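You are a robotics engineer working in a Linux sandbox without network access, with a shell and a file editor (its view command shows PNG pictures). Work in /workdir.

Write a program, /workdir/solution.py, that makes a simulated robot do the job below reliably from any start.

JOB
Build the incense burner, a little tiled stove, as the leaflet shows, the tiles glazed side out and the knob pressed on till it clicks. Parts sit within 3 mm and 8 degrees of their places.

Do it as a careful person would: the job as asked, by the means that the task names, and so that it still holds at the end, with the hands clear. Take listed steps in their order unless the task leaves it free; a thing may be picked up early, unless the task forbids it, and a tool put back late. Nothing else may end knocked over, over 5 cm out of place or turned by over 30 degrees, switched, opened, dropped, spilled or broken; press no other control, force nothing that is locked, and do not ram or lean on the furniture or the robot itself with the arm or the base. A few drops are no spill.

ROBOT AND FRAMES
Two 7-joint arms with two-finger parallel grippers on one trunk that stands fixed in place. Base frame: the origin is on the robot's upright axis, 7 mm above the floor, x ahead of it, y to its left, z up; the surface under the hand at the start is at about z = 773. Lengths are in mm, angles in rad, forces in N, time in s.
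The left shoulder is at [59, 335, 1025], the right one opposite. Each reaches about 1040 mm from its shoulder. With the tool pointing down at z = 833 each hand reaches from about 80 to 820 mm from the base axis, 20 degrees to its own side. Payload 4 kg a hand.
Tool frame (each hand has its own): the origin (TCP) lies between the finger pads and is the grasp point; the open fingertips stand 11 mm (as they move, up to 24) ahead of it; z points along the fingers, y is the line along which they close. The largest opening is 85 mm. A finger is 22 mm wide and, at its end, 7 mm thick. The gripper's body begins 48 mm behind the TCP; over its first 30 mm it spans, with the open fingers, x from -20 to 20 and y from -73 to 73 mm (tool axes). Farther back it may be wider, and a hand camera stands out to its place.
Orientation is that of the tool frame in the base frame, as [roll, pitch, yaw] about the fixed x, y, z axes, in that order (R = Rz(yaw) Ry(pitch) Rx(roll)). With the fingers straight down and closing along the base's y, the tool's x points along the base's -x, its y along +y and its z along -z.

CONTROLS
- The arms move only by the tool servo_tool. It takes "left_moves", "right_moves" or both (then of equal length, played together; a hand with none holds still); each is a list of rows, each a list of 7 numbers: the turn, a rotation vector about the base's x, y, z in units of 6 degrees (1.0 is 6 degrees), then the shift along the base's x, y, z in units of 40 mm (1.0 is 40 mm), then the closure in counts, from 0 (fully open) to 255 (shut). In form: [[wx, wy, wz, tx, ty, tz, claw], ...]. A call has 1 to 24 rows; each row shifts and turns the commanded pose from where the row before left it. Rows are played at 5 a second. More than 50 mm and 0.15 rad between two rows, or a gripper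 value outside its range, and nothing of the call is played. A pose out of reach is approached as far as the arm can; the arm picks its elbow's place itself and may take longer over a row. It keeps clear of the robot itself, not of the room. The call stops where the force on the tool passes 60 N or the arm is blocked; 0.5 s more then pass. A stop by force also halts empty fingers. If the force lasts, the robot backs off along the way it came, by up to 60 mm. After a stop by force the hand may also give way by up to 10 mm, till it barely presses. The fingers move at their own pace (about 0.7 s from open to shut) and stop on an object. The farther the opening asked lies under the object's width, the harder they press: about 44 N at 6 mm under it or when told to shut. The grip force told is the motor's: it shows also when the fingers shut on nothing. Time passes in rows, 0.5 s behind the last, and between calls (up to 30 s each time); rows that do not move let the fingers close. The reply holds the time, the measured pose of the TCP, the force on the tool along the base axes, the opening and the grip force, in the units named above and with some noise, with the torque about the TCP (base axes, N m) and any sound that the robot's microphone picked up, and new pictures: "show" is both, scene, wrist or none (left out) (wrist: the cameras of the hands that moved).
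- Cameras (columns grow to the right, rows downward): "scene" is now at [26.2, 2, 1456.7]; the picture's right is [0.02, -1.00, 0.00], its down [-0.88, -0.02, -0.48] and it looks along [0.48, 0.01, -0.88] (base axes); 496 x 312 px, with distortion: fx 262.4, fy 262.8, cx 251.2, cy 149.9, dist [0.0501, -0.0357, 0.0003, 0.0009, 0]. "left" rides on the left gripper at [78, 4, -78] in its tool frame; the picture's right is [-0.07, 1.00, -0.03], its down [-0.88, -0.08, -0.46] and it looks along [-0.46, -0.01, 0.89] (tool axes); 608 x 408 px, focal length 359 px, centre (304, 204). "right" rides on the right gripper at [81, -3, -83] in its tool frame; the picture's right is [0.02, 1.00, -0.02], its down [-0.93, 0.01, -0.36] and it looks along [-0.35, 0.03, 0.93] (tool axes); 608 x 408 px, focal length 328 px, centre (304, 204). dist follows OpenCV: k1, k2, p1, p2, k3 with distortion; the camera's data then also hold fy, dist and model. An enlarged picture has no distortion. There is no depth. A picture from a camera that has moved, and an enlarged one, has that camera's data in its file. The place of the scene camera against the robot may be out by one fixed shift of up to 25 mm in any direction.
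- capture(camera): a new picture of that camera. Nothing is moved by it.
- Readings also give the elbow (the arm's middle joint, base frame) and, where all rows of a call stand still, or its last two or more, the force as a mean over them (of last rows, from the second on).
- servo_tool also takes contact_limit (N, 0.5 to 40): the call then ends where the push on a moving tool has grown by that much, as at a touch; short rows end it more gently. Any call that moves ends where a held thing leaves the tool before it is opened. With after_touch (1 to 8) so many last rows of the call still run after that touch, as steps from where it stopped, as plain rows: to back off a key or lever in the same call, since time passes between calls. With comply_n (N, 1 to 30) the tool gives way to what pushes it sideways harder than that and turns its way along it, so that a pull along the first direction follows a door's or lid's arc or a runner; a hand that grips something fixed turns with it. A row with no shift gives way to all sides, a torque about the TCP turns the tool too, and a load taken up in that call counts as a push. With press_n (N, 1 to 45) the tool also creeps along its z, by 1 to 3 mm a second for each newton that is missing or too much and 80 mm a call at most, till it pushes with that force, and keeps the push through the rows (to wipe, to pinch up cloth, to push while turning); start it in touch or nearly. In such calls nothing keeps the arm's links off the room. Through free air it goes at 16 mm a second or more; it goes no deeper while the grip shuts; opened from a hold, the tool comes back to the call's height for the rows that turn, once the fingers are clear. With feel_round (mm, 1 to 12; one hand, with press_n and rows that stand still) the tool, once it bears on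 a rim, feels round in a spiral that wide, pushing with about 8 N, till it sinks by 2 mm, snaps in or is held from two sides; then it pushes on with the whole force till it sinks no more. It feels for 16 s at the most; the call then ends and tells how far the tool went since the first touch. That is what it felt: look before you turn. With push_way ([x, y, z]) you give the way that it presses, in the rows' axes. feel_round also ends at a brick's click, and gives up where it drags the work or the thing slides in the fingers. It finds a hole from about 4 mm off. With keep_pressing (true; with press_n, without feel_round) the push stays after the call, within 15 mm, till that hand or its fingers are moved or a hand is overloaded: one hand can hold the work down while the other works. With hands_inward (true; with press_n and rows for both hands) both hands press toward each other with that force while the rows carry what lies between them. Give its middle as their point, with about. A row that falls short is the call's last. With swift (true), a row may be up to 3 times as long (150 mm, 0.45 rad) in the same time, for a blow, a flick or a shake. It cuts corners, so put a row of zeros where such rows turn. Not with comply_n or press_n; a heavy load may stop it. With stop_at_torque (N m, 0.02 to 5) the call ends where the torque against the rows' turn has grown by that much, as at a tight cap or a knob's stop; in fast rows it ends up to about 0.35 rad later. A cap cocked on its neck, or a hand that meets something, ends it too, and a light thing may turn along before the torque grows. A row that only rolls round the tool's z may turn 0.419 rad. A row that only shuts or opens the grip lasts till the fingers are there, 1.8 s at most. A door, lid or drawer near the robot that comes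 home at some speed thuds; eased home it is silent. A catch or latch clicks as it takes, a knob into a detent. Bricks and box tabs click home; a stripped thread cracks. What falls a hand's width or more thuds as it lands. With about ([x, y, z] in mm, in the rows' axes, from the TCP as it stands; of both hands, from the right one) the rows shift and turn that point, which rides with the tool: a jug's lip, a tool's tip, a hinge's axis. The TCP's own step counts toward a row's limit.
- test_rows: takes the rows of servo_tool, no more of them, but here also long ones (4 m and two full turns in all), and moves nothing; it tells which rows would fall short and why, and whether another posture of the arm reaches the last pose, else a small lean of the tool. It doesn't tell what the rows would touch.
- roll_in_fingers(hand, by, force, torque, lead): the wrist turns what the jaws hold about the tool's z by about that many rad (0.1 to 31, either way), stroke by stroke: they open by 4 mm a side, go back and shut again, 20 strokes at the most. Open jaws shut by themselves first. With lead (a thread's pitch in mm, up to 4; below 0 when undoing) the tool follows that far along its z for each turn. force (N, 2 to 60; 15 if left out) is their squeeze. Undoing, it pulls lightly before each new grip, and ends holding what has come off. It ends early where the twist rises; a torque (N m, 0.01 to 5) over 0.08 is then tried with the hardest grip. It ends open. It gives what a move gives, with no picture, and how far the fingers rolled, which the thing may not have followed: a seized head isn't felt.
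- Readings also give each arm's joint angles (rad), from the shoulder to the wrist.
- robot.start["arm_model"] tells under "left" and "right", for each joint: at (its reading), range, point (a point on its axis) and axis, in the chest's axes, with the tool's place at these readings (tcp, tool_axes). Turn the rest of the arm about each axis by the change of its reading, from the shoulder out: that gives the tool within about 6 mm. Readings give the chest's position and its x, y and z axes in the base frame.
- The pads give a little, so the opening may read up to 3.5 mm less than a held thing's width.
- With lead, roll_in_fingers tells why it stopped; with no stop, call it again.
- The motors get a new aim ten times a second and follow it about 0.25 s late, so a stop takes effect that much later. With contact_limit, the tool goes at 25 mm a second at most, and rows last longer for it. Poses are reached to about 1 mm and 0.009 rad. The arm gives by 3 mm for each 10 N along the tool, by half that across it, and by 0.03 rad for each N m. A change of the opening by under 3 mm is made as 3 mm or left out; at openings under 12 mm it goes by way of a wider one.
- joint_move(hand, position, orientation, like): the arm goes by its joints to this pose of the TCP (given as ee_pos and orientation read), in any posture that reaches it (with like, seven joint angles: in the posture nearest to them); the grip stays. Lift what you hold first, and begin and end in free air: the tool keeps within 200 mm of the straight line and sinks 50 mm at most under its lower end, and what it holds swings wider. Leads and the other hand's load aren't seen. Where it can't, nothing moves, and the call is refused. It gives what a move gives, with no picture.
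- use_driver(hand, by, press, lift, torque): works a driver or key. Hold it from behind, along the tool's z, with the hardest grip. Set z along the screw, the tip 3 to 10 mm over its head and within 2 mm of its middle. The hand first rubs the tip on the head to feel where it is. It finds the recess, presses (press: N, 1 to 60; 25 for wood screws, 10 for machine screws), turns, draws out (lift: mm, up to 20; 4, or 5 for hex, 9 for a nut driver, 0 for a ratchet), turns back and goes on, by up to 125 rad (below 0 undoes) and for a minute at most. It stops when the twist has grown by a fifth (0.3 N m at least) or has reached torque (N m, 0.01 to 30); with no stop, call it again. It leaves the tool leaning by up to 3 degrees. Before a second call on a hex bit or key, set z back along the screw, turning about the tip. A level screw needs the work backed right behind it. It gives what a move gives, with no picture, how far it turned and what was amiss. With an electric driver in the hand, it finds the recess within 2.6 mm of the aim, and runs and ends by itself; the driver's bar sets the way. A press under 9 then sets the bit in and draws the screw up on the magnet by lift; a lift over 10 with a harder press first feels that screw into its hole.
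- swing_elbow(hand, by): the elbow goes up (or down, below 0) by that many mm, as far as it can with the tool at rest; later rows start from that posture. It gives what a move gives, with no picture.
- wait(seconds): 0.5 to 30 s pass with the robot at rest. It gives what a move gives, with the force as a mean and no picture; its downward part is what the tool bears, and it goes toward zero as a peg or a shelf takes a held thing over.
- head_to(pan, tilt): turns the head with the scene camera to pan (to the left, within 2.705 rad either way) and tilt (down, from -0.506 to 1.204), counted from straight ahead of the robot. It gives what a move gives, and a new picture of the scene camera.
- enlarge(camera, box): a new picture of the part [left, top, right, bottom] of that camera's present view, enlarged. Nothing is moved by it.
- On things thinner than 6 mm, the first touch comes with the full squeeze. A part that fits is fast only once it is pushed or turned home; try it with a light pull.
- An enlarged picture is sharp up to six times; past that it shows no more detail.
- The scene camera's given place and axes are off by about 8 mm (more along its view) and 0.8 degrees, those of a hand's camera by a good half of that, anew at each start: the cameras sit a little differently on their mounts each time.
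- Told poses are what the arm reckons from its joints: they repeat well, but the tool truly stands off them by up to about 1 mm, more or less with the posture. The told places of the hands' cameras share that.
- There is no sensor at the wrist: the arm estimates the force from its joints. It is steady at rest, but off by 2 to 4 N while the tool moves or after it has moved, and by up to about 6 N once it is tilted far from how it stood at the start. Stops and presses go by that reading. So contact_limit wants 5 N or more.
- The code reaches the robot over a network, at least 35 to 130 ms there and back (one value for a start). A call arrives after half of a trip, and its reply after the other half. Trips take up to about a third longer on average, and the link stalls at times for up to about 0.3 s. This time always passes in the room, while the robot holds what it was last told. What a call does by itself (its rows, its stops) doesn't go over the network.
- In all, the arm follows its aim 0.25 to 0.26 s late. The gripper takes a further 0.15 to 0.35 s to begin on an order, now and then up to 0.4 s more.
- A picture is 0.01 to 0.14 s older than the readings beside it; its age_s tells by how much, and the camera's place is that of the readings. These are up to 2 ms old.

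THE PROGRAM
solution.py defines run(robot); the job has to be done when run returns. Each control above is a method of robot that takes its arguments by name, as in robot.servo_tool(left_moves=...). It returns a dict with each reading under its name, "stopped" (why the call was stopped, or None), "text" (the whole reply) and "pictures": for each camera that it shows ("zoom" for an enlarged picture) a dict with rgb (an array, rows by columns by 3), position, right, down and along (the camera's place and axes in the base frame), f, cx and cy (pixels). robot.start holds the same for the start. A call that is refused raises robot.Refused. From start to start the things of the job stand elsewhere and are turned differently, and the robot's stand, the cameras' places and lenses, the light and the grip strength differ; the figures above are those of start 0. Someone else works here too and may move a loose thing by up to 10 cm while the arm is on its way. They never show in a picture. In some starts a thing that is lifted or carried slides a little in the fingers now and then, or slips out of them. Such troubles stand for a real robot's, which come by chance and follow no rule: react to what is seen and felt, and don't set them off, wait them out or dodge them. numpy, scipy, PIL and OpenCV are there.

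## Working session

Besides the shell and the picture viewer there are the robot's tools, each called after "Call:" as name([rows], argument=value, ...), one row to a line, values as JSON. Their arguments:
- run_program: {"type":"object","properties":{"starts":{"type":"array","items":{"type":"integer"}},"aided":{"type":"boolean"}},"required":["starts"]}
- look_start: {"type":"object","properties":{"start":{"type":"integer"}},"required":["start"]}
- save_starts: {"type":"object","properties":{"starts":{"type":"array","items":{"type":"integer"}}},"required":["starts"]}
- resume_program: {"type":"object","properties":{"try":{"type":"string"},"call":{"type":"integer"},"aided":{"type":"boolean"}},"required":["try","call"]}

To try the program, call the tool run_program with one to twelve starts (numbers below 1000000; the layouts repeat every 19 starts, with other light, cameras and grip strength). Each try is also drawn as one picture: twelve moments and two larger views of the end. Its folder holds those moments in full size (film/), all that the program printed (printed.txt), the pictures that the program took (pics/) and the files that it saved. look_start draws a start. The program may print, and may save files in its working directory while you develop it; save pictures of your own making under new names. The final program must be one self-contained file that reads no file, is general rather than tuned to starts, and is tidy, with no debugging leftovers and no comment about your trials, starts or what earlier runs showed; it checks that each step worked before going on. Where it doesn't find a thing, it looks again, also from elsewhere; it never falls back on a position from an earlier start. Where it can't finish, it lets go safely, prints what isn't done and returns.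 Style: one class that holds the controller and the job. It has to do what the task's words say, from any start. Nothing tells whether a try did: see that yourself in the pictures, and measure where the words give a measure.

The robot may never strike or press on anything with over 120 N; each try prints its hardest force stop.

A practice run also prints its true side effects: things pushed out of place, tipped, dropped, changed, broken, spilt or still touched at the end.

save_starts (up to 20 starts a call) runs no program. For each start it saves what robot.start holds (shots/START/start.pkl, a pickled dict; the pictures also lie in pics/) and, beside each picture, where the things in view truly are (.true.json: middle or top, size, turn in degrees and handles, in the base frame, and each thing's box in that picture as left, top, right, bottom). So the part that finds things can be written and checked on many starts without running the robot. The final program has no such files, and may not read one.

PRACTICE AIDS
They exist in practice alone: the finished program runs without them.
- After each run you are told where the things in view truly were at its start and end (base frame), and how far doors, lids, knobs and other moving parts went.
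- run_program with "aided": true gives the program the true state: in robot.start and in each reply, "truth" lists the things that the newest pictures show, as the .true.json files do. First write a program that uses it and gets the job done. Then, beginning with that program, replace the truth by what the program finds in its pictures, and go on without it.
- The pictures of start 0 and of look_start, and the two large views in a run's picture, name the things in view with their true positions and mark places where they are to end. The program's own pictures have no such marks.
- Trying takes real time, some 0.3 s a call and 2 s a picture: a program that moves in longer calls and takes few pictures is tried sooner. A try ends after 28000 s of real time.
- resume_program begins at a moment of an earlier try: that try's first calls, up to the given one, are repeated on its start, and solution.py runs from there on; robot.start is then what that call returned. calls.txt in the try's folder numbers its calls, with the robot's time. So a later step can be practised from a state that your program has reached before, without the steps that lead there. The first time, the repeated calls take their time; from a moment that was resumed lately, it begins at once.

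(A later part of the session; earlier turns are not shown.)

```bash
cd /workdir; cat src/a_geo.py src/b_models.py src/c_fit.py
```

```text
"""Builds the tiled incense burner with two arms, guided by the two hand cameras.

Every part has a small solid model. Colour finds the parts, fitting the models' edges to the
pictures measures them, and each part is lined up with its seat while both are in view.
Lengths are in mm, angles in rad, and poses are 4 x 4 matrices.
"""
from functools import cache, partial
from itertools import islice, product
from types import SimpleNamespace as Record

import cv2
import numpy as np
from scipy.ndimage import maximum_filter
from scipy.optimize import least_squares
from scipy.spatial import ConvexHull
from scipy.spatial.transform import Rotation

# ---------------------------------------------------------------- poses

X, Y, Z = np.eye(3)
norm = np.linalg.norm


def unit(v):
    return v / np.maximum(norm(v, axis=-1, keepdims=True), 1e-9)


def wrap(angle, period=2 * np.pi):
    return (angle + period / 2) % period - period / 2


def rot(vector):
    return cv2.Rodrigues(np.array(vector, float))[0]


def rotvec(matrix):
    return Rotation.from_matrix(matrix[:3, :3]).as_rotvec()


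def pose(position=(0, 0, 0), axes=np.eye(3)):
    matrix = np.eye(4)
    matrix[:3, :3], matrix[:3, 3] = axes, position
    return matrix


def turn(vector):
    return pose(axes=rot(vector))


def inverse(matrix):
    return np.linalg.inv(matrix)


def apply(matrix, points):
    return np.asarray(points, float) @ matrix[:3, :3].T + matrix[:3, 3]


def heading(vector):
    return np.arctan2(vector[1], vector[0])


def nudged(matrix, change):
    """The pose shifted by change[:3] and turned about its own origin by change[3:6]."""
    return pose(matrix[:3, 3] + change[:3], rot(change[3:6]) @ matrix[:3, :3])


def shortest_turn(start, end):
    """The least rotation that takes one direction to another."""
    axis = np.cross(start, end)
    angle = np.arctan2(norm(axis), np.dot(start, end))
    if norm(axis) < 1e-6:
        axis = np.cross(start, X if abs(start[0]) < 0.7 else Y)
    return rot(unit(axis) * angle)


# ---------------------------------------------------------------- solid models

GREY, WHITE, GREEN, TAN, RED, BRASS, BROWN, DARK = range(8)


def box(xs, ys, zs, colour):
    return np.array(list(product(xs, ys, zs)), float), colour


def rounded(xs, ys, zs, radius, colour):
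    """A box with rounded edges."""
    corners = box(xs, ys, zs, colour)[0]
    eighth = unit(np.array(list(product((0, 1), repeat=3))[1:], float)) - 1
    return (corners[:, None] + radius * np.sign(corners - corners.mean(0))[:, None] * eighth).reshape(-1, 3), colour


def lathe(profile, colour, sides=32):
    """A convex solid of revolution about z, from (radius, height) pairs."""
    angles = np.arange(sides) * 2 * np.pi / sides
    return np.array([(r * np.cos(a), r * np.sin(a), z) for r, z in profile for a in angles]), colour


def depths(shape, points):
    """How far each point lies outside each solid of the shape (below 0 inside)."""
    return np.maximum.reduceat(points @ shape.planes[:, :3].T + shape.planes[:, 3], shape.first, axis=1)


def hull_edges(corners, hull, spacing):
    """Points along a convex solid's edges, with their directions and the two faces' normals."""
    rows = []
    for face, neighbours in enumerate(hull.neighbors):
        for opposite, other in enumerate(neighbours):
            one, two = hull.equations[face, :3], hull.equations[other, :3]
            if other > face and one @ two < 0.99999:
                a, b = corners[np.delete(hull.simplices[face], opposite)]
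                count = max(1, round(norm(b - a) / spacing))
                points = a + np.outer((np.arange(count) + 0.5) / count, b - a)
                rows.append(np.c_[points, np.tile(np.r_[unit(b - a), one, two], (count, 1))])
    return np.vstack(rows)


def hull_skin(corners, hull, spacing):
    """Points spread evenly over a convex solid's surface, with their normals."""
    a, b, c = corners[hull.simplices].transpose(1, 0, 2)
    area = np.cumsum(norm(np.cross(b - a, c - a), axis=1) / 2)
    index = np.arange(max(8, int(area[-1] / spacing ** 2))) + 0.5
    face = np.searchsorted(area, index / len(index) * area[-1])
    u, v = index * 0.7548777 % 1, index * 0.5698403 % 1
    u, v = np.where(u + v > 1, 1 - u, u)[:, None], np.where(u + v > 1, 1 - v, v)[:, None]
    return np.c_[a[face] + u * (b - a)[face] + v * (c - a)[face], hull.equations[face, :3]]


def make_shape(solids, scale=1.0, spacing=2.0, skin_spacing=3.0):
    """Joins convex solids into one model with sampled edges and surface."""
    corners = [points * scale for points, _ in solids]
    hulls = [ConvexHull(points) for points in corners]
    planes = [np.unique(hull.equations.round(5), axis=0) for hull in hulls]
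    colours = np.array([colour for _, colour in solids])
    shape = Record(planes=np.vstack(planes), first=np.cumsum([0] + [len(p) for p in planes[:-1]]),
                   solids=corners, colours=colours, corners=np.vstack(corners))
    edges = [hull_edges(c, h, spacing) for c, h in zip(corners, hulls)]
    colour = np.repeat(colours, [len(e) for e in edges])
    point, along, one, two = np.hsplit(np.vstack(edges), 4)
    alike = colour[:, None] == colours
    past_one = depths(shape, point + 0.06 * one - 0.02 * two) < 0
    past_two = depths(shape, point + 0.06 * two - 0.02 * one) < 0
    keep = ~((past_one | past_two) & alike).any(1) & ~(past_one.any(1) & past_two.any(1))
    shape.edge, shape.along, shape.one, shape.two = point[keep], along[keep], one[keep], two[keep]
    shape.edge_colour = colour[keep]
    shape.flatness = (shape.one * shape.two).sum(1)
    skins = [hull_skin(c, h, skin_spacing) for c, h in zip(corners, hulls)]
    point, normal = np.hsplit(np.vstack(skins), 2)
    keep = (depths(shape, point + 0.06 * normal) > 0).all(1)
    shape.skin, shape.normal = point[keep], normal[keep]
    shape.skin_colour = np.repeat(colours, [len(s) for s in skins])[keep]
    shape.low, shape.high = shape.corners.min(0), shape.corners.max(0)
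    shape.middle = (shape.low + shape.high) / 2
    shape.radius = norm(shape.corners - shape.middle, axis=1).max()
    return shape


def hidden_by(shape, eye, points, margin=-0.05):
    """Which points the shape, grown by the margin, hides from the eye (all in the shape's frame)."""
    rays = points - eye
    hidden = np.zeros(len(points), bool)
    near = norm(np.cross(unit(rays), shape.middle - eye), axis=1) < shape.radius + 2 * abs(margin)
    if near.any():
        outside = (shape.planes[:, :3] @ eye + shape.planes[:, 3] - margin).astype(np.float32)
        rate = (rays[near] @ shape.planes[:, :3].T + 1e-7).astype(np.float32)
        crossing = -outside / rate
        enter = np.maximum.reduceat(np.where(rate < 0, crossing, 0), shape.first, axis=1)
        leave = np.minimum.reduceat(np.where(rate > 0, crossing, 1), shape.first, axis=1)
        hidden[near] = (np.maximum(enter, 0) < np.minimum(leave, 1)).any(1)
    return hidden


# ---------------------------------------------------------------- the kit, at scale 1
# Each part's origin is the middle of its foot. The stove's front and a tile's glaze face -y.

BASE_TOP, POST_TOP, POST_PITCH, STOVE_Y = 16.0, 99.2, 54.75, 8.8
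TILE_HEIGHT, CORNICE_PLUG, CORNICE_TOP = 41.2, 7.7, 16.2
BOARD_HALF, BOARD_THICKNESS = np.array([131.1, 448.8]), 9.3


def frame_solids():
    solids = [box((-103.75, 103.75), (-55.7, 55.7), (0, BASE_TOP), WHITE),
              box((-51.7, -3), (-51.8, -27.5), (BASE_TOP - 1, BASE_TOP + 0.3), DARK)]
    for i, j in product((-1, 1), repeat=2):
        solids.append(box((i * 74.6, i * 95.4), (STOVE_Y + j * 17.8, STOVE_Y + j * 25.2),
                          (BASE_TOP - 1, BASE_TOP + 0.07), GREY))
    a, b = 4.6, 7.7
    middle = [((-a, a), (-b, b)), ((-b, b), (a, b)), ((-b, b), (-b, -a))]
    corner = [((-a, b), (-a, b)), ((a, b), (-b, b)), ((-b, b), (a, b)), ((-b, -a), (-b, -a))]
    for i, j in product((-1, 0, 1), (-1, 1)):
        for xs, ys in corner if i else middle:
            solids.append(box(i * POST_PITCH + (i or 1) * np.array(xs), STOVE_Y + j * (POST_PITCH / 2 + np.array(ys)),
                              (BASE_TOP, POST_TOP), GREEN))
    return solids


def board_solids():
    """The work board with its racks; the origin is on its top, and x points to the leaflet."""
    deep, wide = BOARD_HALF
    solids = [box((-deep, deep), (-wide, wide), (-BOARD_THICKNESS, -0.1), TAN),
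              box((4.9 - deep, deep - 4.9), (4.9 - wide, wide - 4.9), (-1, 0), GREY)]
    for x, end, rail in product((-24.5, -93.0), (-1, 1), (-1, 1)):
        solids.append(box((x + rail * 4.9, x + rail * 11.4), (end * 127.3, end * 318.6), (0, 10.7), TAN))
    return solids


def leaflet_solids():
    """The room that the leaflet and its stand may take behind the board."""
    return [(np.array([(x, y, z) for y in (-236, 176) for x, z in ((139, -9), (255, 275), (330, 275), (330, -9))],
                      float), WHITE)]


TILE = [rounded((-22.4, 22.4), (-0.6, 3.6), (0, TILE_HEIGHT), 1.0, TAN),
        rounded((-22.4, 22.4), (-3.6, -0.6), (0, TILE_HEIGHT), 1.0, GREEN)]
BENCH_LEGS = [box((-9.5, 9.5), (end * 18.6, end * 24.35), (0, 21.9), TAN) for end in (-1, 1)]
SOLIDS = {
    "frame": frame_solids(),
    "board": board_solids(),
    "leaflet": leaflet_solids(),
    "tile": TILE,
    "door": TILE + [box((-15.7, 15.7), (-4.2, -3.6), (5.5, 33.5), DARK), box((-13.5, -4.5), (-5.4, -4.2), (18, 21.5), BRASS)],
    "bench": [rounded((-11.5, 11.5), (-29.9, 29.9), (27.6, 33.1), 1.9, RED),
              rounded((-11.6, 11.6), (-30.3, 30.3), (21.9, 27.6), 1.0, TAN)] + BENCH_LEGS,
    "cornice": [rounded((-67.3, 67.3), (-40, 40), (CORNICE_PLUG, CORNICE_TOP), 2.8, GREEN),
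                rounded((-49.8, 49.8), (-18.3, 18.3), (0, CORNICE_PLUG + 2), 1.8, TAN),
                lathe([(22.1, CORNICE_TOP), (22.1, 24.3)], WHITE),
                lathe([(18.4, 23), (18.4, 24.37)], GREEN)],
    "dish": [lathe([(16.75, 0), (17.5, 0.75), (17.5, 16.85), (16.75, 17.6)], BRASS),
             lathe([(8.7, 17.75), (8.7, 17.85)], BRASS, 24)],
    "cone": [lathe([(6.7, 0), (6.7, 12.8), (1.5, 23.4)], BROWN, 24)],
    "dome": [lathe([(27.5, 0), (27.4, 22), (25.7, 32), (21.4, 40), (15, 45.5), (5, 48.5)], WHITE),
             lathe([(2.9, 48), (2.9, 55.5), (1.9, 57)], BRASS, 16)],
    "knob": [lathe([(7.8, 0), (7.8, 8.3)], GREEN, 24),
             lathe([(6.7, 8.3), (7.95, 12.6), (6.6, 17), (2.8, 21.2)], GREEN, 24)],
}
KIT = {"cornice": 1, "dome": 1, "bench": 2, "dish": 1, "tile": 12, "cone": 1, "knob": 1}
# The turn about z after which a part looks the same; round parts have none.
PERIODS = {"tile": 2 * np.pi, "door": 2 * np.pi, "bench": np.pi, "cornice": np.pi}
# How a part may stand, and how it may lie after a fall: its upward direction and the colour it shows.
RESTS = {"tile": [(Z, GREEN)], "door": [(Z, GREEN)], "cornice": [(Z, GREEN)],
         "bench": [(Z, RED), (unit(Z + 0.2 * Y), RED)], "dish": [(Z, BRASS), (unit(Z + 0.5 * X), BRASS)],
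         "cone": [(Z, BROWN), (X, BROWN)], "dome": [(Z, WHITE), (unit(Z + 0.25 * X), WHITE)],
         "knob": [(X, GREEN), (Z, GREEN)]}
FALLS = {"tile": [(-Y, GREEN), (Y, TAN), (X, GREEN)], "door": [(-Y, DARK), (Y, TAN), (X, GREEN), (-X, GREEN)],
         "cornice": [(unit(Z + 0.2 * X), GREEN), (unit(Z + 0.3 * Y), GREEN)],
         "bench": [(X, RED), (Y, RED), (-Z, TAN)], "dish": [(X, BRASS), (-Z, BRASS)],
         "cone": [], "dome": [(X, WHITE), (unit(X - Z), WHITE)], "knob": []}
# The ways to hold a part: the turn that takes its y to the fingers' closing line, its width there, the point
# between the pads, how far the fingertips reach past that point, the tool's pitches, and how much less it is liked.
BY_X, BY_Y, BY_Z = Z * np.pi / 2, Z * 0, X * np.pi / 2
SLIGHT, STEEP, SQUARE = (0, 0.14, 0.28, 0.42), (0.55, 0.7, 0.8, 0.9, 1.05), (1.3, 1.57, 1.85)
TILE_HOLDS = [(BY_Y, 8, (x, 0, 34), inset, SLIGHT[:3], 0.1 * abs(x) + cost)
              for x in (-4, 0, 4) for inset, cost in ((10.5, 0), (7.5, 0.8), (5.5, 1.5))]
TILE_HOLDS += [(BY_Y, 8, (x, 0, 33), 8, STEEP + SLIGHT[3:], 4) for x in (-13, 0, 13)]
TILE_HOLDS += [(BY_X, 44.8, (0, y, 22), 0, STEEP + SLIGHT[:1] + SQUARE[1:2], 4) for y in (-5.5, -4.5, -2, 2, 4.5, 5.5)]
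HOLDS = {"tile": TILE_HOLDS, "door": TILE_HOLDS,
         "bench": [(BY_Y, 60.6, (0, 0, 26), 9, SLIGHT, 0), (BY_X, 23.2, (0, 0, 26), 7, SLIGHT, 0.8),
                   (BY_Y, 60.6, (0, 0, 24), 3, STEEP + SQUARE + (2.2, 2.36, 2.5), 3),
                   (BY_X, 23.2, (0, 0, 26), 7, STEEP + SQUARE, 3)],
         "cornice": [(Z * k * np.pi / 8, 44.2, (0, 0, 21), 3.3, SLIGHT[:3], 0) for k in range(8)],
         "dish": [(BY_Y, 35, (0, 0, 14), 4.2, SLIGHT, 0), (BY_Y, 35, (0, 0, 10), 2, STEEP + SQUARE + (2.36,), 3)],
         "dome": [(BY_Y, 55, (0, 0, 17), 8, SLIGHT, 0), (BY_Y, 55, (0, 0, 17), 4, SLIGHT, 1.5),
                  (BY_Y, 55, (0, 0, 18), 7, STEEP + SQUARE, 3)],
         "cone": [(BY_Y, 13.4, (x, 0, 10), 2.6, SLIGHT, 0.3 * abs(x)) for x in (-5, 0, 5)]
         + [(BY_Y, 13.4, (0, 0, 10 + k / 2), k, STEEP, 3 - k / 2) for k in (0, 1, 2)]
         + [(BY_Y, 13.4, (0, 0, 8), 4, SQUARE, 2), (BY_Z, 23.4, (0, 0, 11.7), 4, SLIGHT, 4)],
         "knob": [(BY_Y, 15.7, (0, 0, 9), 5, SLIGHT[:2], 0)]
         + [(BY_Y, 15.7, (0, 0, 9.5 + k / 2), k, STEEP, 3 - k / 2) for k in (1, 2, 3)]
         + [(BY_Y, 15.7, (0, 0, z), 5, SQUARE, 2 + 0.2 * abs(z - 9)) for z in (4, 9, 14)]
         + [(BY_Z, 21.2, (x, 0, 10.6), 5, SLIGHT[::2], 4 + 0.2 * abs(x)) for x in (-5, 0, 5)]}


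def seat_list():
    """The leaflet's steps: name, kind, what it sits on, place and yaw there, and the depth of its way in."""
    half, end = POST_PITCH / 2, POST_PITCH
    bays = [("front left", -half, -half, 0), ("front right", half, -half, 0), ("right", end, 0, 1),
            ("back right", half, half, 2), ("back left", -half, half, 2), ("left", -end, 0, 3)]
    seats = [(f"{name} bench", "bench", "frame", (x, STOVE_Y, BASE_TOP - 6.4), 0, 6.4)
             for name, x in (("left", -85), ("right", 85))]
    for row, z in (("lower", BASE_TOP), ("upper", BASE_TOP + TILE_HEIGHT)):
        for name, x, y, quarters in bays:
            kind = "door" if (row, name) == ("lower", "front left") else "tile"
            seats.append((f"{row} {name} {kind}", kind, "frame", (x, STOVE_Y + y, z), quarters * np.pi / 2, POST_TOP - z))
    return seats + [("cornice", "cornice", "frame", (0, STOVE_Y, POST_TOP - CORNICE_PLUG), 0, CORNICE_PLUG),
                    ("dish", "dish", "cornice", (0, 0, CORNICE_TOP), 0, 8.1),
                    ("cone", "cone", "dish", (0, 0, 11.3), 0, 6.3),
                    ("dome", "dome", "cornice", (0, 0, CORNICE_TOP), 0, 33.0),
                    ("knob", "knob", "dome", (0, 0, 48.5), 0, 8.5)]


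# ---------------------------------------------------------------- the hand, in its tool frame

def fingertip(gap):
    """How far the fingertips stand ahead of the TCP at this opening."""
    return 11 + np.sqrt(57.15 ** 2 - (gap / 2 - 5) ** 2) - np.sqrt(57.15 ** 2 - 37.5 ** 2)


def pad_solids(gap):
    tip = fingertip(gap)
    outline = [(side * x, tip - back) for side in (-1, 1) for x, back in ((11, 37.5), (11, 3.5), (9.5, 1.3), (7.3, 0))]
    return [(np.array([(x, side * (gap / 2 + y), z) for x, z in outline for y in (0, 6.5)]), DARK) for side in (-1, 1)]


def finger_solids(gap):
    tip, inner = fingertip(gap), gap / 2
    links = [(7.5, [(inner + y, tip - back) for y in (6, 12.8) for back in (4.5, 38)]),
             (14.5, [(inner, tip - 37.5), (inner + 14, tip - 37.5), (inner + 33, tip - 44), (inner + 33, tip - 58),
                     (inner, tip - 58)]),
             (15.0, [(inner + 20, tip - 50), (inner + 33, tip - 48), (68, tip - 88), (68, tip - 106), (30, -100)]),
             (15.0, [(inner, tip - 44), (inner + 12, tip - 44), (19, -82), (7, -82)]),
             (19.5, [(0.62 * inner + y, tip - 63) for y in (2, 15)] + [(19, -82), (7, -82)])]
    return pad_solids(gap) + [(np.array([(x, side * y, z) for y, z in outline for x in (-half, half)]), DARK)
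                              for half, outline in links for side in (-1, 1)]


BODY_SOLIDS = [(np.array([(x, s * y, z) for x in (-20, 20) for s in (-1, 1) for y, z in ((22, -48), (43, -82), (43, -98))],
                         float), DARK),
               lathe([(22, -88), (39, -98), (47, -150), (50, -350)], DARK, 12),
               box((-60, -30), (-20, 20), (-125, -78), DARK),
               box((58, 108), (-24, 24), (-118, -66), DARK),
               box((30, 86), (-49, 49), (-170, -112), DARK)]


@cache
def hand_model(gap):
    """The fingers as a shape, and points all over the hand, at an opening in whole mm."""
    fingers = make_shape(finger_solids(gap), spacing=6, skin_spacing=9)
    body = make_shape(BODY_SOLIDS, spacing=14, skin_spacing=16)
    return Record(fingers=fingers, points=np.vstack([fingers.corners, fingers.edge, fingers.skin,
                                                     body.corners, body.edge[body.flatness < 0.6], body.skin]))


# ---------------------------------------------------------------- fitting models to pictures

# How freely a fit may shift (mm) and turn (rad) a part: at will, or only across a level top.
LOOSE, LEVEL = (3, 3, 2, 0.08, 0.08, 0.15), (3, 3, 0.03, 0.004, 0.004, 0.15)
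# The same for a part that has been measured before, and, in the tool's axes, for one between the pads.
RESTING, HELD = (2, 2, 0.2, 0.004, 0.004, 0.08), (1.0, 0.5, 0.2, 0.01, 0.004, 0.01)


def pixels(view, points):
    """Picture coordinates of points that are given in the camera's frame."""
    return points[..., :2] / np.maximum(points[..., 2:], 1.0) * view.focal + view.centre


def sample(image, where, border=cv2.BORDER_REPLICATE):
    """The image's values at any array of picture coordinates."""
    flat = where.reshape(-1, 2).astype(np.float32)
    padded = np.zeros((len(flat) // 1024 + 1, 1024, 2), np.float32)
    padded.reshape(-1, 2)[:len(flat)] = flat
    values = cv2.remap(image, padded, None, cv2.INTER_LINEAR, borderMode=border)
    return values.reshape((-1,) + image.shape[2:])[:len(flat)].reshape(where.shape[:-1] + image.shape[2:])


def in_picture(view, where, margin=3):
    height, width = view.rgb.shape[:2]
    return ((where > margin) & (where < (width - 1 - margin, height - 1 - margin))).all(-1)


def unobstructed(view, shape, to_camera, points, screens):
    """Which of a shape's points show; screens are other (shape, pose in the camera's frame, margin)."""
    seen = apply(to_camera, points)
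    free = in_picture(view, pixels(view, seen)) & (seen[:, 2] > 20)
    free[free] = ~hidden_by(shape, inverse(to_camera)[:3, 3], points[free])
    for screen, place, margin in screens:
        back = inverse(place)
        free[free] = ~hidden_by(screen, back[:3, 3], apply(back, seen[free]), margin)
    return free


def visible_edges(view, shape, to_camera, screens, flatness=0.6):
    """Indices of the edge points that show as creases or outline."""
    to_eye = inverse(to_camera)[:3, 3] - shape.edge
    one, two = (to_eye * shape.one).sum(1) > 0, (to_eye * shape.two).sum(1) > 0
    index = np.flatnonzero((one ^ two) | (one & two & (shape.flatness < flatness)))
    return index[unobstructed(view, shape, to_camera, shape.edge[index], screens)]


def edge_pixels(view, shape, to_camera, index):
    """Where the edge points fall in the picture, and the directions across the edges there."""
    where = pixels(view, apply(to_camera, shape.edge[index]))
    along = unit(pixels(view, apply(to_camera, shape.edge[index] + 0.1 * shape.along[index])) - where)
    return where, along[:, ::-1] * (1, -1)


def edge_strength(view, where, across):
    """How clearly the picture shows an edge across the given direction, from 0 to 1."""
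    slope = norm(sample(view.tone, where + across) - sample(view.tone, where - across), axis=-1)
    sideways = across[..., ::-1] * (1, -1)
    other = norm(sample(view.tone, where + sideways) - sample(view.tone, where - sideways), axis=-1)
    return np.maximum(slope - other, 0) / (slope + 0.12)


def nearest_edges(view, where, across, reach):
    """Offsets to the likeliest picture edges within reach pixels, and their weights."""
    steps = np.arange(-np.ceil(reach) - 2, np.ceil(reach) + 3)
    line = where[:, None] + steps[:, None] * across[:, None]
    sideways = 1.5 * across[:, None, ::-1] * (1, -1)
    profile = sum(sample(view.tone, line + k * sideways) for k in (-1, 0, 1)) / 3
    slope = norm(profile[:, 2:] - profile[:, :-2], axis=2)
    before, here, after = slope[:, :-2], slope[:, 1:-1], slope[:, 2:]
    clarity = here ** 2 / (here ** 2 + 0.05 ** 2) * ((here >= before) & (here > after) & (here > 0.015))
    best = np.arange(len(where)), (clarity * here ** 0.25 * np.exp(-(steps[2:-2] / reach) ** 2)).argmax(1)
    bend = np.minimum(before[best] - 2 * here[best] + after[best], -1e-6)
    offset = steps[2:-2][best[1]] + np.clip((before[best] - after[best]) / (2 * bend), -0.5, 0.5)
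    return offset, clarity[best]


def fit_edges(sights, spread, reaches, start=None):
    """Finds the parameters that lay the models' edges on the pictures' edges.

    A sight is (view, shape, function from the parameters to the shape's pose in the camera's
    frame, screens). Spread is each parameter's prior deviation from zero, and reaches are the
    search widths in mm, round by round. Returns the parameters, their deviations and the share
    of each sight's edges that was found.
    """
    spread = np.asarray(spread, float)
    values = np.zeros(len(spread)) if start is None else np.array(start, float)
    found = np.zeros((len(sights), 2))
    indices = [None] * len(sights)
    for number, reach in enumerate(reaches):
        slopes, offsets, weights, widths = [np.zeros((0, len(spread)))], [[]], [[]], [[]]
        for k, (view, shape, place, screens) in enumerate(sights):
            to_camera = place(values)
            if number % 2 == 0:
                indices[k] = visible_edges(view, shape, to_camera, screens)
            index = indices[k]
            found[k] = 0, len(index)
            if len(index) < 4:
                continue
            where, across = edge_pixels(view, shape, to_camera, index)
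            per_mm = view.focal / np.median(apply(to_camera, shape.edge[index])[:, 2])
            width = np.clip(reach * per_mm, 1.6, 60)
            offset, weight = nearest_edges(view, where, across, width)
            found[k, 0] = (np.minimum(2 * weight, 1) * (abs(offset) < max(1.0, 0.45 * per_mm))).sum()
            moved = [pixels(view, apply(place(values + step), shape.edge[index])) for step in np.diag(spread * 1e-3)]
            slopes.append(((np.array(moved) - where) * across).sum(2).T * 1e3)
            offsets.append(offset)
            weights.append(0.1 * weight / (1 + (0.25 * per_mm) ** 2))
            widths.append(np.full(len(index), width))
        slope, offset, weight, width = (np.concatenate(a) for a in (slopes, offsets, weights, widths))
        step = np.zeros(len(spread))
        for _ in range(4):
            trust = weight / (1 + ((offset - slope @ step) / (0.5 * width)) ** 2) ** 2
            normal = slope.T * trust @ slope + np.eye(len(spread))
            step = np.linalg.solve(normal, slope.T @ (trust * offset) - values / spread)
        values = values + step * spread
    return Record(values=values, deviation=np.sqrt(np.diag(inverse(normal))) * spread,
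                  shares=found[:, 0] / np.maximum(found[:, 1], 1), count=found[:, 1].sum(),
                  share=found[:, 0].sum() / max(found[:, 1].sum(), 1))
```

```bash
cd /workdir; cat src/d_find.py src/e_arm.py src/f_ctl.py
```

```text
# ---------------------------------------------------------------- finding things in pictures

WAYS = 8


def toned(rgb, seams=False):
    """The picture with its noise evened out, and with its four quarters matched where they meet."""
    tone = np.sqrt(rgb.astype(np.float32) / 255 + 0.02)
    if seams:
        row, column = len(tone) // 2, tone.shape[1] // 2
        for half in (tone[:row], tone[row:]):
            half[:, column:] *= np.median(half[:, column - 1] / half[:, column], axis=0)
        tone[row:] *= np.median(tone[row - 1] / tone[row], axis=0)
    return cv2.GaussianBlur(tone, (0, 0), 0.7)


def camera_from_base(view):
    return inverse(view.tool @ view.hand.mount)


def locate(view, points):
    """Picture coordinates of points that are given in the base frame."""
    return pixels(view, apply(camera_from_base(view), points))


def lattice(xs, ys, z=0.0):
    return np.stack(np.broadcast_arrays(np.asarray(xs)[:, None], np.asarray(ys), z), axis=-1).astype(float)


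def finger_screen(view, margin=1.0):
    return hand_model(round(view.gap)).fingers, inverse(view.hand.mount), margin


def match_frame(view, near, reach, yaws):
    """Finds the frame roughly by its bright base, dark hearth and green posts. Returns pose and likeness."""
    pairs = [((x, side * 49), (x, side * 66)) for x in (-88, -64, 20, 42, 64, 88) for side in (-1, 1)]
    pairs += [((end * 94, y), (end * 115, y)) for y in (-42, -25, 9, 45) for end in (-1, 1)]
    pairs += [((-x, y), (x, -40)) for x in (-40, -27, -14) for y in (-40, 48)]
    pairs = np.dstack([pairs, np.full((len(pairs), 2), BASE_TOP)])
    posts = lattice(POST_PITCH * np.array([-1, 0, 1]), STOVE_Y + POST_PITCH * np.array([-0.5, 0.5]), POST_TOP - 4)
    red, green, blue = cv2.split(2 * np.log(cv2.GaussianBlur(view.tone, (0, 0), 1.5)))
    greenness = green - np.maximum(red, blue)
    greenness -= np.percentile(greenness, 75)
    steps = np.arange(-reach, reach + 1, 5.0)
    spots = (near + lattice(steps, steps)).reshape(-1, 1, 1, 3)
    best = None, -1.0
    for yaw in yaws:
        where = locate(view, spots + apply(turn(Z * yaw), pairs))
        step = np.clip(sample(blue, where) @ (1, -1) / 0.35, -1, 1) * in_picture(view, where).all(-1)
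        tops = np.clip(sample(greenness, locate(view, spots + apply(turn(Z * yaw), posts))) / 0.15, 0, 1)
        likeness = 0.7 * step.mean(1) + 0.3 * tops.mean((1, 2))
        if likeness.max() > best[1]:
            best = pose(spots[likeness.argmax()].ravel(), rot(Z * yaw)), likeness.max()
    return best


def match_board(views, scale, near):
    """Finds the board roughly, near a point on its top, by where its grey ends."""
    inner = BOARD_HALF - 4.9
    pairs = [[(side * (inner[0] + out), y, 0) for out in (-4, 4)] for y in np.linspace(-430, 430, 14) for side in (-1, 1)]
    pairs += [[(x, end * (inner[1] + out), 0) for out in (-4, 4)] for x in np.linspace(-110, 110, 8) for end in (-1, 1)]
    field = near + lattice(np.arange(-360, 361, 2), np.arange(-700, 701, 2))
    shown, seen = np.sum([evidence(view, open_sight(view, []), field, GREY) for view in views], axis=0)
    grey = (shown / (seen + 0.01)).astype(np.float32).T
    spots = lattice(np.arange(-130, 131, 2), np.arange(-160, 161, 2)).reshape(-1, 1, 1, 3)
    best = None, -1.0
    for yaw in np.radians(np.arange(-14, 14, 0.5)):
        points = near + spots + scale * apply(turn(Z * yaw), pairs)
        step = (sample(grey, (points - field[0, 0])[..., :2] / 2) @ (1, -1)).mean(1)
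        if step.max() > best[1]:
            best = pose(near + spots[step.argmax()].ravel(), rot(Z * yaw)), step.max()
    return best


def ramp(values, zero, one):
    return np.clip((values - zero) / (one - zero), 0, 1)


def colour_maps(view, grey):
    """For each pixel, how well (0 to 255) it fits each of the kit's colours; grey is the board's tone."""
    levels = 2 * np.log(view.tone / grey.astype(np.float32))
    burnt = ramp(view.rgb.astype(np.float32), 232, 248)
    red, green, blue = cv2.split(levels + burnt * (levels.max(2, keepdims=True) - levels))
    warm, yellow = red - green, green - blue
    neutral = ramp(np.hypot(warm, 0.7 * yellow), 0.14, 0.07)
    maps = {GREY: neutral * ramp(green, 0.4, 0.2) * ramp(green, -0.8, -0.5),
            WHITE: neutral * ramp(green, 0.12, 0.32),
            GREEN: ramp(warm, -0.03, -0.11) * ramp(yellow, -0.06, 0.02),
            TAN: ramp(warm, 0.03, 0.1) * ramp(warm, 0.65, 0.5) * ramp(yellow, 0.03, 0.1) * ramp(yellow, 0.75, 0.55),
            RED: ramp(warm - yellow, 0.3, 0.5),
            BRASS: ramp(yellow - 0.5 * warm + 0.3 * ramp(green, 0.3, 0.55), 0.35, 0.55) * ramp(warm, -0.1, -0.02),
            BROWN: ramp(green, -0.3, -0.55) * ramp(warm - yellow, -0.02, 0.05) * ramp(warm, 0.04, 0.1)
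            * ramp(warm, 0.42, 0.3),
            DARK: ramp(np.hypot(warm, yellow), 0.24, 0.15) * ramp(yellow - warm, 0.25, 0.12) * ramp(green, -0.1, -0.3)}
    return np.dstack([(255 * maps[colour]).astype(np.uint8) for colour in sorted(maps)])


def edge_maps(view, reach):
    """For each pixel and each of WAYS directions, how clear (0 to 255) an edge lies within reach pixels."""
    right, down = cv2.Sobel(view.tone, -1, 1, 0, scale=0.25), cv2.Sobel(view.tone, -1, 0, 1, scale=0.25)
    rr, rd, dd = (np.einsum("ijk,ijk->ij", a, b) for a, b in ((right, right), (right, down), (down, down)))
    slope, way = np.sqrt(rr + dd), np.arctan2(2 * rd, rr - dd)
    clarity = 255 * slope ** 2 / (slope ** 2 + 0.05 ** 2)
    disc = cv2.getStructuringElement(cv2.MORPH_ELLIPSE, (2 * reach + 1,) * 2)
    return np.dstack([cv2.dilate((clarity * ramp(np.cos(way - 2 * np.pi * k / WAYS), 0.6, 0.88)).astype(np.uint8), disc)
                      for k in range(WAYS)])


def colour_matches(view, shape, to_camera, screens):
    """How well each visible point of a shape's surface shows its colour, from 0 to 1."""
    facing = (unit(inverse(to_camera)[:3, 3] - shape.skin) * shape.normal).sum(1)
    index = np.flatnonzero(facing > 0.15 + np.arange(len(facing)) * 0.618 % 1)
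    index = index[unobstructed(view, shape, to_camera, shape.skin[index], screens)]
    column, row = pixels(view, apply(to_camera, shape.skin[index])).round().astype(int).T
    return view.colours[row, column, shape.skin_colour[index]] / 255


def slide_scores(view, shape, to_camera, screens, way, offsets):
    """How well a shape's edges and their colours show (0 to 1) when it is shifted this way by each offset.

    Edges count by how far such a shift moves them in the picture.
    """
    scores = []
    for number, offset in enumerate(offsets):
        shifted = pose(way * offset) @ to_camera
        if number % 4 == 0:
            index = visible_edges(view, shape, shifted, screens, 0.75)
        where, across = edge_pixels(view, shape, shifted, index)
        weight = (unit(edge_pixels(view, shape, pose(way) @ shifted, index)[0] - where) * across).sum(1) ** 2
        sides = np.array([where + 4 * across, where - 4 * across]).clip(0, np.array(view.rgb.shape[1::-1]) - 1).astype(int)
        colour = view.colours[sides[..., 1], sides[..., 0], shape.edge_colour[index]].max(0) / 255
        scores.append(weight @ (edge_strength(view, where, 2 * across) * (0.2 + 0.8 * colour)) / (weight.sum() + 3))
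    return np.array(scores)


def open_sight(view, solids):
    """A picture that is 1 except at its border and where the fingers or these solids show."""
    sight = np.pad(np.ones(np.subtract(view.rgb.shape[:2], 2), np.uint8), 1)
    fingers, place, _ = finger_screen(view)
    seen = [apply(place, solid) for solid in fingers.solids] + [apply(camera_from_base(view), s) for s in solids]
    for corners in seen:
        if corners[:, 2].max() > 20:
            hull = cv2.convexHull(pixels(view, corners).clip(-3e4, 3e4).astype(np.int32))
            cv2.fillConvexPoly(sight, hull, 0)
            cv2.polylines(sight, [hull], True, 0, 5)
    return sight


def evidence(view, sight, points, colours):
    """How well the points show the given colours, and whether they are in sight."""
    height, width = sight.shape
    where = locate(view, points).round()
    column, row = where[..., 0].clip(0, width - 1).astype(int), where[..., 1].clip(0, height - 1).astype(int)
    seen = sight[row, column]
    return view.colours[row, column, colours] * seen / np.float32(255), seen


def likeness(views, sights, shape, axes, spots, samples=36):
    """For the shape at each spot: how well its colours and its outline show (up to 1)."""
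    sums = np.zeros((2, 2, len(spots)))
    for view, sight in zip(views, sights):
        to_camera = camera_from_base(view) @ pose(spots.mean(0), axes)
        eye = unit(inverse(to_camera)[:3, 3] - shape.middle)
        facing = np.cumsum((shape.normal @ eye).clip(0))
        skin = np.searchsorted(facing, (np.arange(samples) + 0.5) / samples * facing[-1])
        rim = np.flatnonzero((shape.one @ eye > 0) ^ (shape.two @ eye > 0))
        rim = rim[::len(rim) // (2 * samples) + 1]
        rim = rim[~hidden_by(shape, 1e3 * eye, shape.edge[rim])]
        ways = np.round(heading(edge_pixels(view, shape, to_camera, rim)[1].T) / np.pi * WAYS).astype(int) % WAYS
        for k, (points, marks) in enumerate([(shape.skin[skin], shape.skin_colour[skin]), (shape.edge[rim], ways - WAYS)]):
            sums[k] += np.sum(evidence(view, sight, spots[:, None] + points @ axes.T, marks), axis=2)
    colour, outline = sums[:, 0] / (sums[:, 1] + samples / 4)
    return np.sqrt(colour) * outline


def sightings(views, sights, shape, rest, period, field, cell):
    """Likely poses, as (likeness, pose), of a shape that lies in this way on a point of the field.

    The field holds a lattice of points, cell mm apart, for each height that is tried.
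    """
    up, colour = rest
    lying = shortest_turn(up, Z)
    key = shape.skin[(shape.skin_colour == colour) & (shape.normal @ up > 0.3)].mean(0)
    keys = field + Z * (key @ up - (shape.corners @ up).min())
    shown, seen = np.array([evidence(view, sight, keys, colour) for view, sight in zip(views, sights)]).swapaxes(0, 1)
    support = ((maximum_filter(shown, (1, 1, 3, 3)) * seen).sum(0) - 0.25 * min(len(views), 2)) / (seen.sum(0) + 0.01)
    seeds = support > max(0.45, np.sort(support, axis=None)[-15000:][0])
    count, patches = cv2.connectedComponents(cv2.dilate(seeds.any(0).astype(np.uint8), None))
    yaws = np.arange(0, period, 1.8 * cell / shape.radius) if period else [0]
    results = []
    for patch in range(1, count):
        chosen = seeds & (patches == patch)
        useful = [k for k in range(len(views)) if seen[k][chosen].any()]
        for yaw in yaws:
            axes = rot(Z * yaw) @ lying
            spots = keys[chosen] - axes @ key
            scores = likeness([views[k] for k in useful], [sights[k] for k in useful], shape, axes, spots)
            while scores.max() > 0.3:
                results.append((scores.max(), pose(spots[scores.argmax()], axes)))
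                scores[norm(spots - spots[scores.argmax()], axis=1) < 0.7 * shape.radius] = 0
    return results

# ---------------------------------------------------------------- the arms' reach

DOWN = np.diag([-1.0, 1.0, -1.0])
UPPER_ARM, FOREARM, WRIST_TO_TOOL = 420.8, 314.3, 309.5


def tool_axes(spin, pitch=0.0, roll=0.0):
    """Fingers down, spun about the upright, then tipped about the tool's y and x."""
    return rot(Z * spin) @ DOWN @ rot(Y * pitch) @ rot(X * roll)


def lean_and_spin(tool):
    lean = shortest_turn(-Z, tool[:3, 2])
    return rotvec(lean), heading(-lean.T @ tool[:3, 0])


def posture(shoulder, tool):
    """With the elbow up: the margin (mm) to the arm's limits, and the last joint's angle."""
    reach = tool[:3, 3] - WRIST_TO_TOOL * tool[:3, 2] - shoulder
    span = norm(reach)
    way = reach / span
    along = (UPPER_ARM ** 2 - FOREARM ** 2 + span ** 2) / (2 * span)
    up = Z + 0.25 * np.sign(shoulder[1]) * Y
    elbow = along * way + np.sqrt(max(UPPER_ARM ** 2 - along ** 2, 1.0)) * unit(up - (up @ way) * way)
    forearm = unit(reach - elbow) @ tool[:3, :3]
    bend = np.arccos(np.clip(forearm[2], -1, 1))
    margin = min(span - 250, 722 - span, (bend - 0.22) * 200, (1.98 - bend) * 200, reach[0] - 90)
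    return margin, heading(forearm)


def straight_path(start, end, extra_spin=0.0, step=42.0):
    """Poses from start (left out) to end, one for each row, slower at both ends."""
    (lean, spin), (end_lean, end_spin) = lean_and_spin(start), lean_and_spin(end)
    swing, shift = wrap(end_spin - spin) + extra_spin, end[:3, 3] - start[:3, 3]
    rows = max(norm(shift) / step, (abs(swing) + norm(end_lean - lean)) / 0.14)
    lengths = np.r_[0.5, np.ones(int(np.ceil(rows)) - 1), 0.5] if rows > 0.5 else np.ones(1)
    return [pose(start[:3, 3] + s * shift, rot(lean + s * (end_lean - lean)) @ tool_axes(spin + s * swing))
            for s in np.cumsum(lengths) / lengths.sum()]


# How high a part is lifted, and how far the tool may lean.
LIFT, MOST_LEAN = 60.0, 1.1
# The sideways offsets at which a part is offered to its seat, one after the other.
FEELING = [(0, 0), (0, 0), (0.8, 0), (-0.8, 0), (0, 1), (0, -1), (1.6, 0), (-1.6, 0)]


class Setback(Exception):
    """A step did not work; the job looks again and has another go."""


class StoveBuilder:
    """The controller of both arms, and the job."""

    def __init__(self, robot):
        self.robot = robot
        self.readings = robot.start
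        self.hands = []
        for name, side in (("left", 1), ("right", -1)):
            picture = robot.start["pictures"][name]
            shoulder = np.add(robot.start["chest position"], robot.start["arm_model"][name]["point"][1])
            hand = Record(name=name, side=side, shoulder=shoulder, claw=0, load=None, grip=None, width=0.0, parked=False,
                          grey=None, focal=picture["f"], size=np.array(picture["rgb"].shape[1::-1]))
            hand.aim = self.tool(hand)
            hand.told_mount = hand.mount = inverse(hand.aim) @ self.camera_pose(picture)
            self.hands.append(hand)
        self.scale = 1.0
        self.shapes = {}
        self.things, self.missing, self.seats = [], [], []
        self.frame = self.board = None
        self.stove_in_doubt = False

    # ------------------------------------------------------------ readings and rows

    def tool(self, hand):
        angles = self.readings[hand.name + "_orientation"]
        return pose(self.readings[hand.name + "_ee_pos"], Rotation.from_euler("xyz", angles).as_matrix())

    def gap(self, hand):
        return self.readings[hand.name + "_finger_gap"]

    def joints(self, hand):
        return np.array(self.readings[hand.name + "_joint angles"])

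    def holds(self, hand, width):
        return -4.5 < self.gap(hand) - width < 3 and self.readings[hand.name + "_grip_force"] > 5

    def mind_load(self, hand):
        """Notes it if the load has left the fingers."""
        if hand.load and not self.holds(hand, hand.width):
            part, hand.load = hand.load, None
            self.lose(part, self.tool(hand)[:3, 3])
            raise Setback(f"the {part.kind} slipped from the {hand.name} hand")

    def play(self, hand, path, gap=None, **options):
        """Sends a path as rows. Returns why it was stopped, or None."""
        if gap is not None:
            hand.claw = int(np.clip(round(255 * (1 - gap / 85)), 0, 255))
        hand.parked = False
        for first in range(0, len(path), 24):
            poses = [hand.aim] + path[first:first + 24]
            rows = [np.r_[rotvec(b @ inverse(a)) / np.radians(6), (b - a)[:3, 3] / 40].tolist() + [hand.claw]
                    for a, b in zip(poses, poses[1:])]
            self.readings = self.robot.servo_tool(**{hand.name + "_moves": rows}, **options)
            tool, hand.aim = self.tool(hand), poses[-1]
            if self.readings["stopped"] or "press_n" in options:
                way = tool[:3, 2] if "press_n" in options else unit((poses[-1] - poses[0])[:3, 3])
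                hand.aim = pose(way * (way @ (tool - hand.aim)[:3, 3])) @ hand.aim
            astray = norm((tool - hand.aim)[:3, 3]) > 6 or norm(rotvec(tool @ inverse(hand.aim))) > 0.05
            if astray:
                hand.aim = tool
            self.mind_load(hand)
            if self.readings["stopped"] or astray:
                return self.readings["stopped"] or "the arm fell short"
        return None

    def glide(self, hand, goal, step=42.0, **options):
        return self.play(hand, straight_path(hand.aim, goal, step=step), **options)

    def shift(self, hand, by, step=42.0, **options):
        return self.glide(hand, pose(by) @ hand.aim, step, **options)

    def settle(self, hand, goal, tolerance):
        """Goes gently to a near goal, and corrects if the readings are off by more than the tolerance."""
        for share in (0.7, 0.6, 0.5):
            tool = self.tool(hand)
            hand.aim = nudged(hand.aim, share * np.r_[(tool - hand.aim)[:3, 3], rotvec(tool @ inverse(hand.aim))])
            if self.glide(hand, goal, 10, contact_limit=8):
                raise Setback(f"something is in the {hand.name} hand's way")
            if norm((self.tool(hand) - goal)[:3, 3] * (1, 1, 0.6)) < tolerance:
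                break

    def set_gap(self, hand, gap):
        self.play(hand, [hand.aim], gap)

    def rest(self, seconds=0.5):
        self.readings = self.robot.wait(seconds=seconds)

    # ------------------------------------------------------------ keeping clear of things

    def shape(self, kind):
        if kind not in self.shapes:
            spacing = {"board": 10, "leaflet": 60, "frame": 3, "cornice": 2.5, "cone": 1, "knob": 1}.get(kind, 1.5)
            self.shapes[kind] = make_shape(SOLIDS[kind], 1 if kind == "leaflet" else self.scale, spacing, 1.5 * spacing)
        return self.shapes[kind]

    def add_thing(self, kind, place):
        thing = Record(kind=kind, pose=place, built=kind == "frame", misses=[], plate=np.zeros(2))
        self.things.append(thing)
        return thing

    def loose(self, *kinds):
        return [thing for thing in self.things if thing.kind in kinds and not thing.built]

    def middle(self, thing):
        return apply(thing.pose, self.shape(thing.kind).middle)

    def others(self, *apart_from):
        return [thing for thing in self.things if not any(thing is other for other in apart_from)]

    def distances(self, points, apart_from=(), enough=30.0):
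        """How far the points stay from the table and from each thing near them, up to enough."""
        found = [points[:, 2].min() - self.board.pose[2, 3] + BOARD_THICKNESS if self.board else enough]
        low, high = points.min(0), points.max(0)
        for thing in self.others(*apart_from):
            shape, middle = self.shape(thing.kind), self.middle(thing)
            if norm(middle - middle.clip(low, high)) < shape.radius + enough:
                local = apply(inverse(thing.pose), points)
                near = ((local > shape.low - enough) & (local < shape.high + enough)).all(1)
                if near.any():
                    found.append(depths(shape, local[near]).min())
        return np.minimum(found, enough)

    def clearance(self, points, apart_from=()):
        return self.distances(points, apart_from).min()

    def outline(self, hand):
        """Points all over the hand and its load, in the tool frame."""
        points = hand_model(round(self.gap(hand))).points
        if hand.load:
            shape = self.shape(hand.load.kind)
            points = np.vstack([points, apply(hand.grip, np.vstack([shape.corners[::3], shape.skin[::6]]))])
        return points

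    def reachable(self, hand, tool, margin=0.0):
        room, last_joint = posture(hand.shoulder, tool)
        return room > margin and abs(last_joint) < 2.95

    def can_follow(self, hand, path):
        """Whether the arm stays within its limits all along a path."""
        room, last_joint = np.array([posture(hand.shoulder, tool) for tool in [hand.aim] + path]).T
        last_joint = np.unwrap(np.r_[-hand.side * self.joints(hand)[6], last_joint])[1:]
        return room.min() > min(room[0], 0) - 4 and abs(last_joint).max() < max(3.1, abs(last_joint[0]) + 0.1)

    def route(self, hand, goal, gap=None):
        """The lowest clear path that goes up, across and down to the goal."""
        start, points = hand.aim, self.outline(hand)
        if gap is not None:
            points = np.vstack([points, hand_model(round(gap)).fingers.edge])

        def room(tool):
            return self.clearance(apply(tool, points), [hand.load])

        needed = min(18, room(start) - 2, room(goal) - 2)
        lowest = min(start[2, 3], goal[2, 3])
        for bow, height in product((0, 90, -90), lowest + np.r_[0:100:20, 100:301:40]):
            corners = [pose(Z * max(height - tool[2, 3], 0)) @ tool for tool in (start, goal)]
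            for extra_spin in (0, -2 * np.pi, 2 * np.pi):
                across = straight_path(*corners, extra_spin, step=42 if bow == 0 else 25)
                if bow and len(across) < 12:
                    continue
                across = [pose(X * bow * np.sin(np.pi * (k + 1) / len(across))) @ tool for k, tool in enumerate(across)]
                up = straight_path(start, corners[0]) if height > start[2, 3] else []
                down = straight_path(corners[1], goal) if height > goal[2, 3] else []
                path = up + across + down
                if self.can_follow(hand, path) and all(room(b) > needed and room((a + b) / 2) > needed
                                                       for a, b in zip([start] + path, path)):
                    return path
        raise Setback(f"no clear way for the {hand.name} hand")

    def travel(self, hand, goal, gap=None):
        """Takes the hand through free air to the goal, with the other hand out of its way."""
        for other in self.hands:
            if self.wound_up(hand, 1.7) if other is hand else not other.parked:
                self.park(other)
        self.follow(hand, goal, gap)

    def follow(self, hand, goal, gap=None):
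        stopped = self.play(hand, self.route(hand, goal, gap), gap)
        if stopped:
            raise Setback(f"the {hand.name} hand did not arrive: {stopped}")

    def wound_up(self, hand, limit):
        return max(abs(self.joints(hand)[[2, 4]])) > limit or self.joints(hand)[5] < 0

    def park(self, hand):
        """Takes the hand out to its own side, and there unwinds the arm if it needs it."""
        place = pose(hand.shoulder + (330, 200 * hand.side, 30), tool_axes(1.3 * hand.side))
        self.follow(hand, place)
        if self.wound_up(hand, 1.2):
            self.readings = self.robot.joint_move(hand=hand.name, position=place[:3, 3].tolist(),
                                                  orientation=Rotation.from_matrix(place[:3, :3]).as_euler("xyz").tolist(),
                                                  like=[-0.55 * hand.side, 0.2, 0, 1.6, 0, 1.3, 2.4])
            hand.aim = self.tool(hand)
        hand.parked = True

    # ------------------------------------------------------------ taking pictures

    @staticmethod
    def camera_pose(picture):
        axes = np.c_[picture["right"], picture["down"], picture["along"]]
        return pose(picture["position"], Rotation.from_matrix(axes).as_matrix())

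    def enlarged(self, hand, low, high):
        window = np.r_[low, high].round().astype(int).tolist()
        return self.robot.enlarge(camera=hand.name, box=window)["pictures"]["zoom"]

    def as_view(self, hand, picture, rgb):
        return Record(hand=hand, rgb=rgb, focal=picture["f"], centre=np.array([picture["cx"], picture["cy"]]) - 0.5,
                      tool=self.camera_pose(picture) @ inverse(hand.told_mount), gap=self.gap(hand), colours=None,
                      tone=toned(rgb, rgb.shape != picture["rgb"].shape))

    def wide_view(self, hand, fine=False):
        """All that the hand's camera sees; a fine view is pieced together from four enlargements."""
        count = 2 if fine else 1
        part = hand.size / count
        pieces = [[self.enlarged(hand, part * (i, j), part * (i + 1, j + 1)) for i in range(count)] for j in range(count)]
        return self.as_view(hand, pieces[0][0], np.vstack([np.hstack([p["rgb"] for p in row]) for row in pieces]))

    def close_view(self, hand, points, margin=10.0):
        """An enlargement that shows these points, and margin mm around them."""
        seen = apply(inverse(self.tool(hand) @ hand.mount), points)
        where = pixels(Record(focal=hand.focal, centre=hand.size / 2), seen)
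        extent = np.ptp(where, axis=0) + 2 * margin * hand.focal / max(seen[:, 2].mean(), 50)
        half = hand.size / 2 * np.clip((extent / hand.size).max(), 0.2, 1)
        middle = np.clip((where.min(0) + where.max(0)) / 2, half, hand.size - half)
        picture = self.enlarged(hand, middle - half, middle + half)
        return self.as_view(hand, picture, picture["rgb"])

    def face(self, hand, target, distance, spin, pitch=0.0, roll=0.0):
        """Points the hand's camera at the target, as nearly with this attitude as the arm can."""
        sight = unit(hand.mount[:3, :3] @ (0, -0.12, 1))
        points = self.outline(hand)
        changes = product((0, -0.4, 0.4, -0.9, 0.9), *[(0, -0.15, 0.15, -0.3, 0.3, -0.5, 0.5)] * 2, (0, -0.15, 0.2, 0.5))
        for a, b, c, farther in sorted(changes, key=lambda change: norm(np.multiply(change, (0.5, 1, 1, 1.5)))):
            axes = tool_axes(spin + a, pitch + b, roll + c)
            tool = pose(target - axes @ (hand.mount[:3, 3] + sight * distance * (1 + farther)), axes)
            if self.reachable(hand, tool, 20) and self.clearance(apply(tool, points), [hand.load]) > 25:
                self.travel(hand, tool, None if hand.load else 85)
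                self.rest()
                return
        raise Setback(f"the {hand.name} hand finds no place to look from")
```

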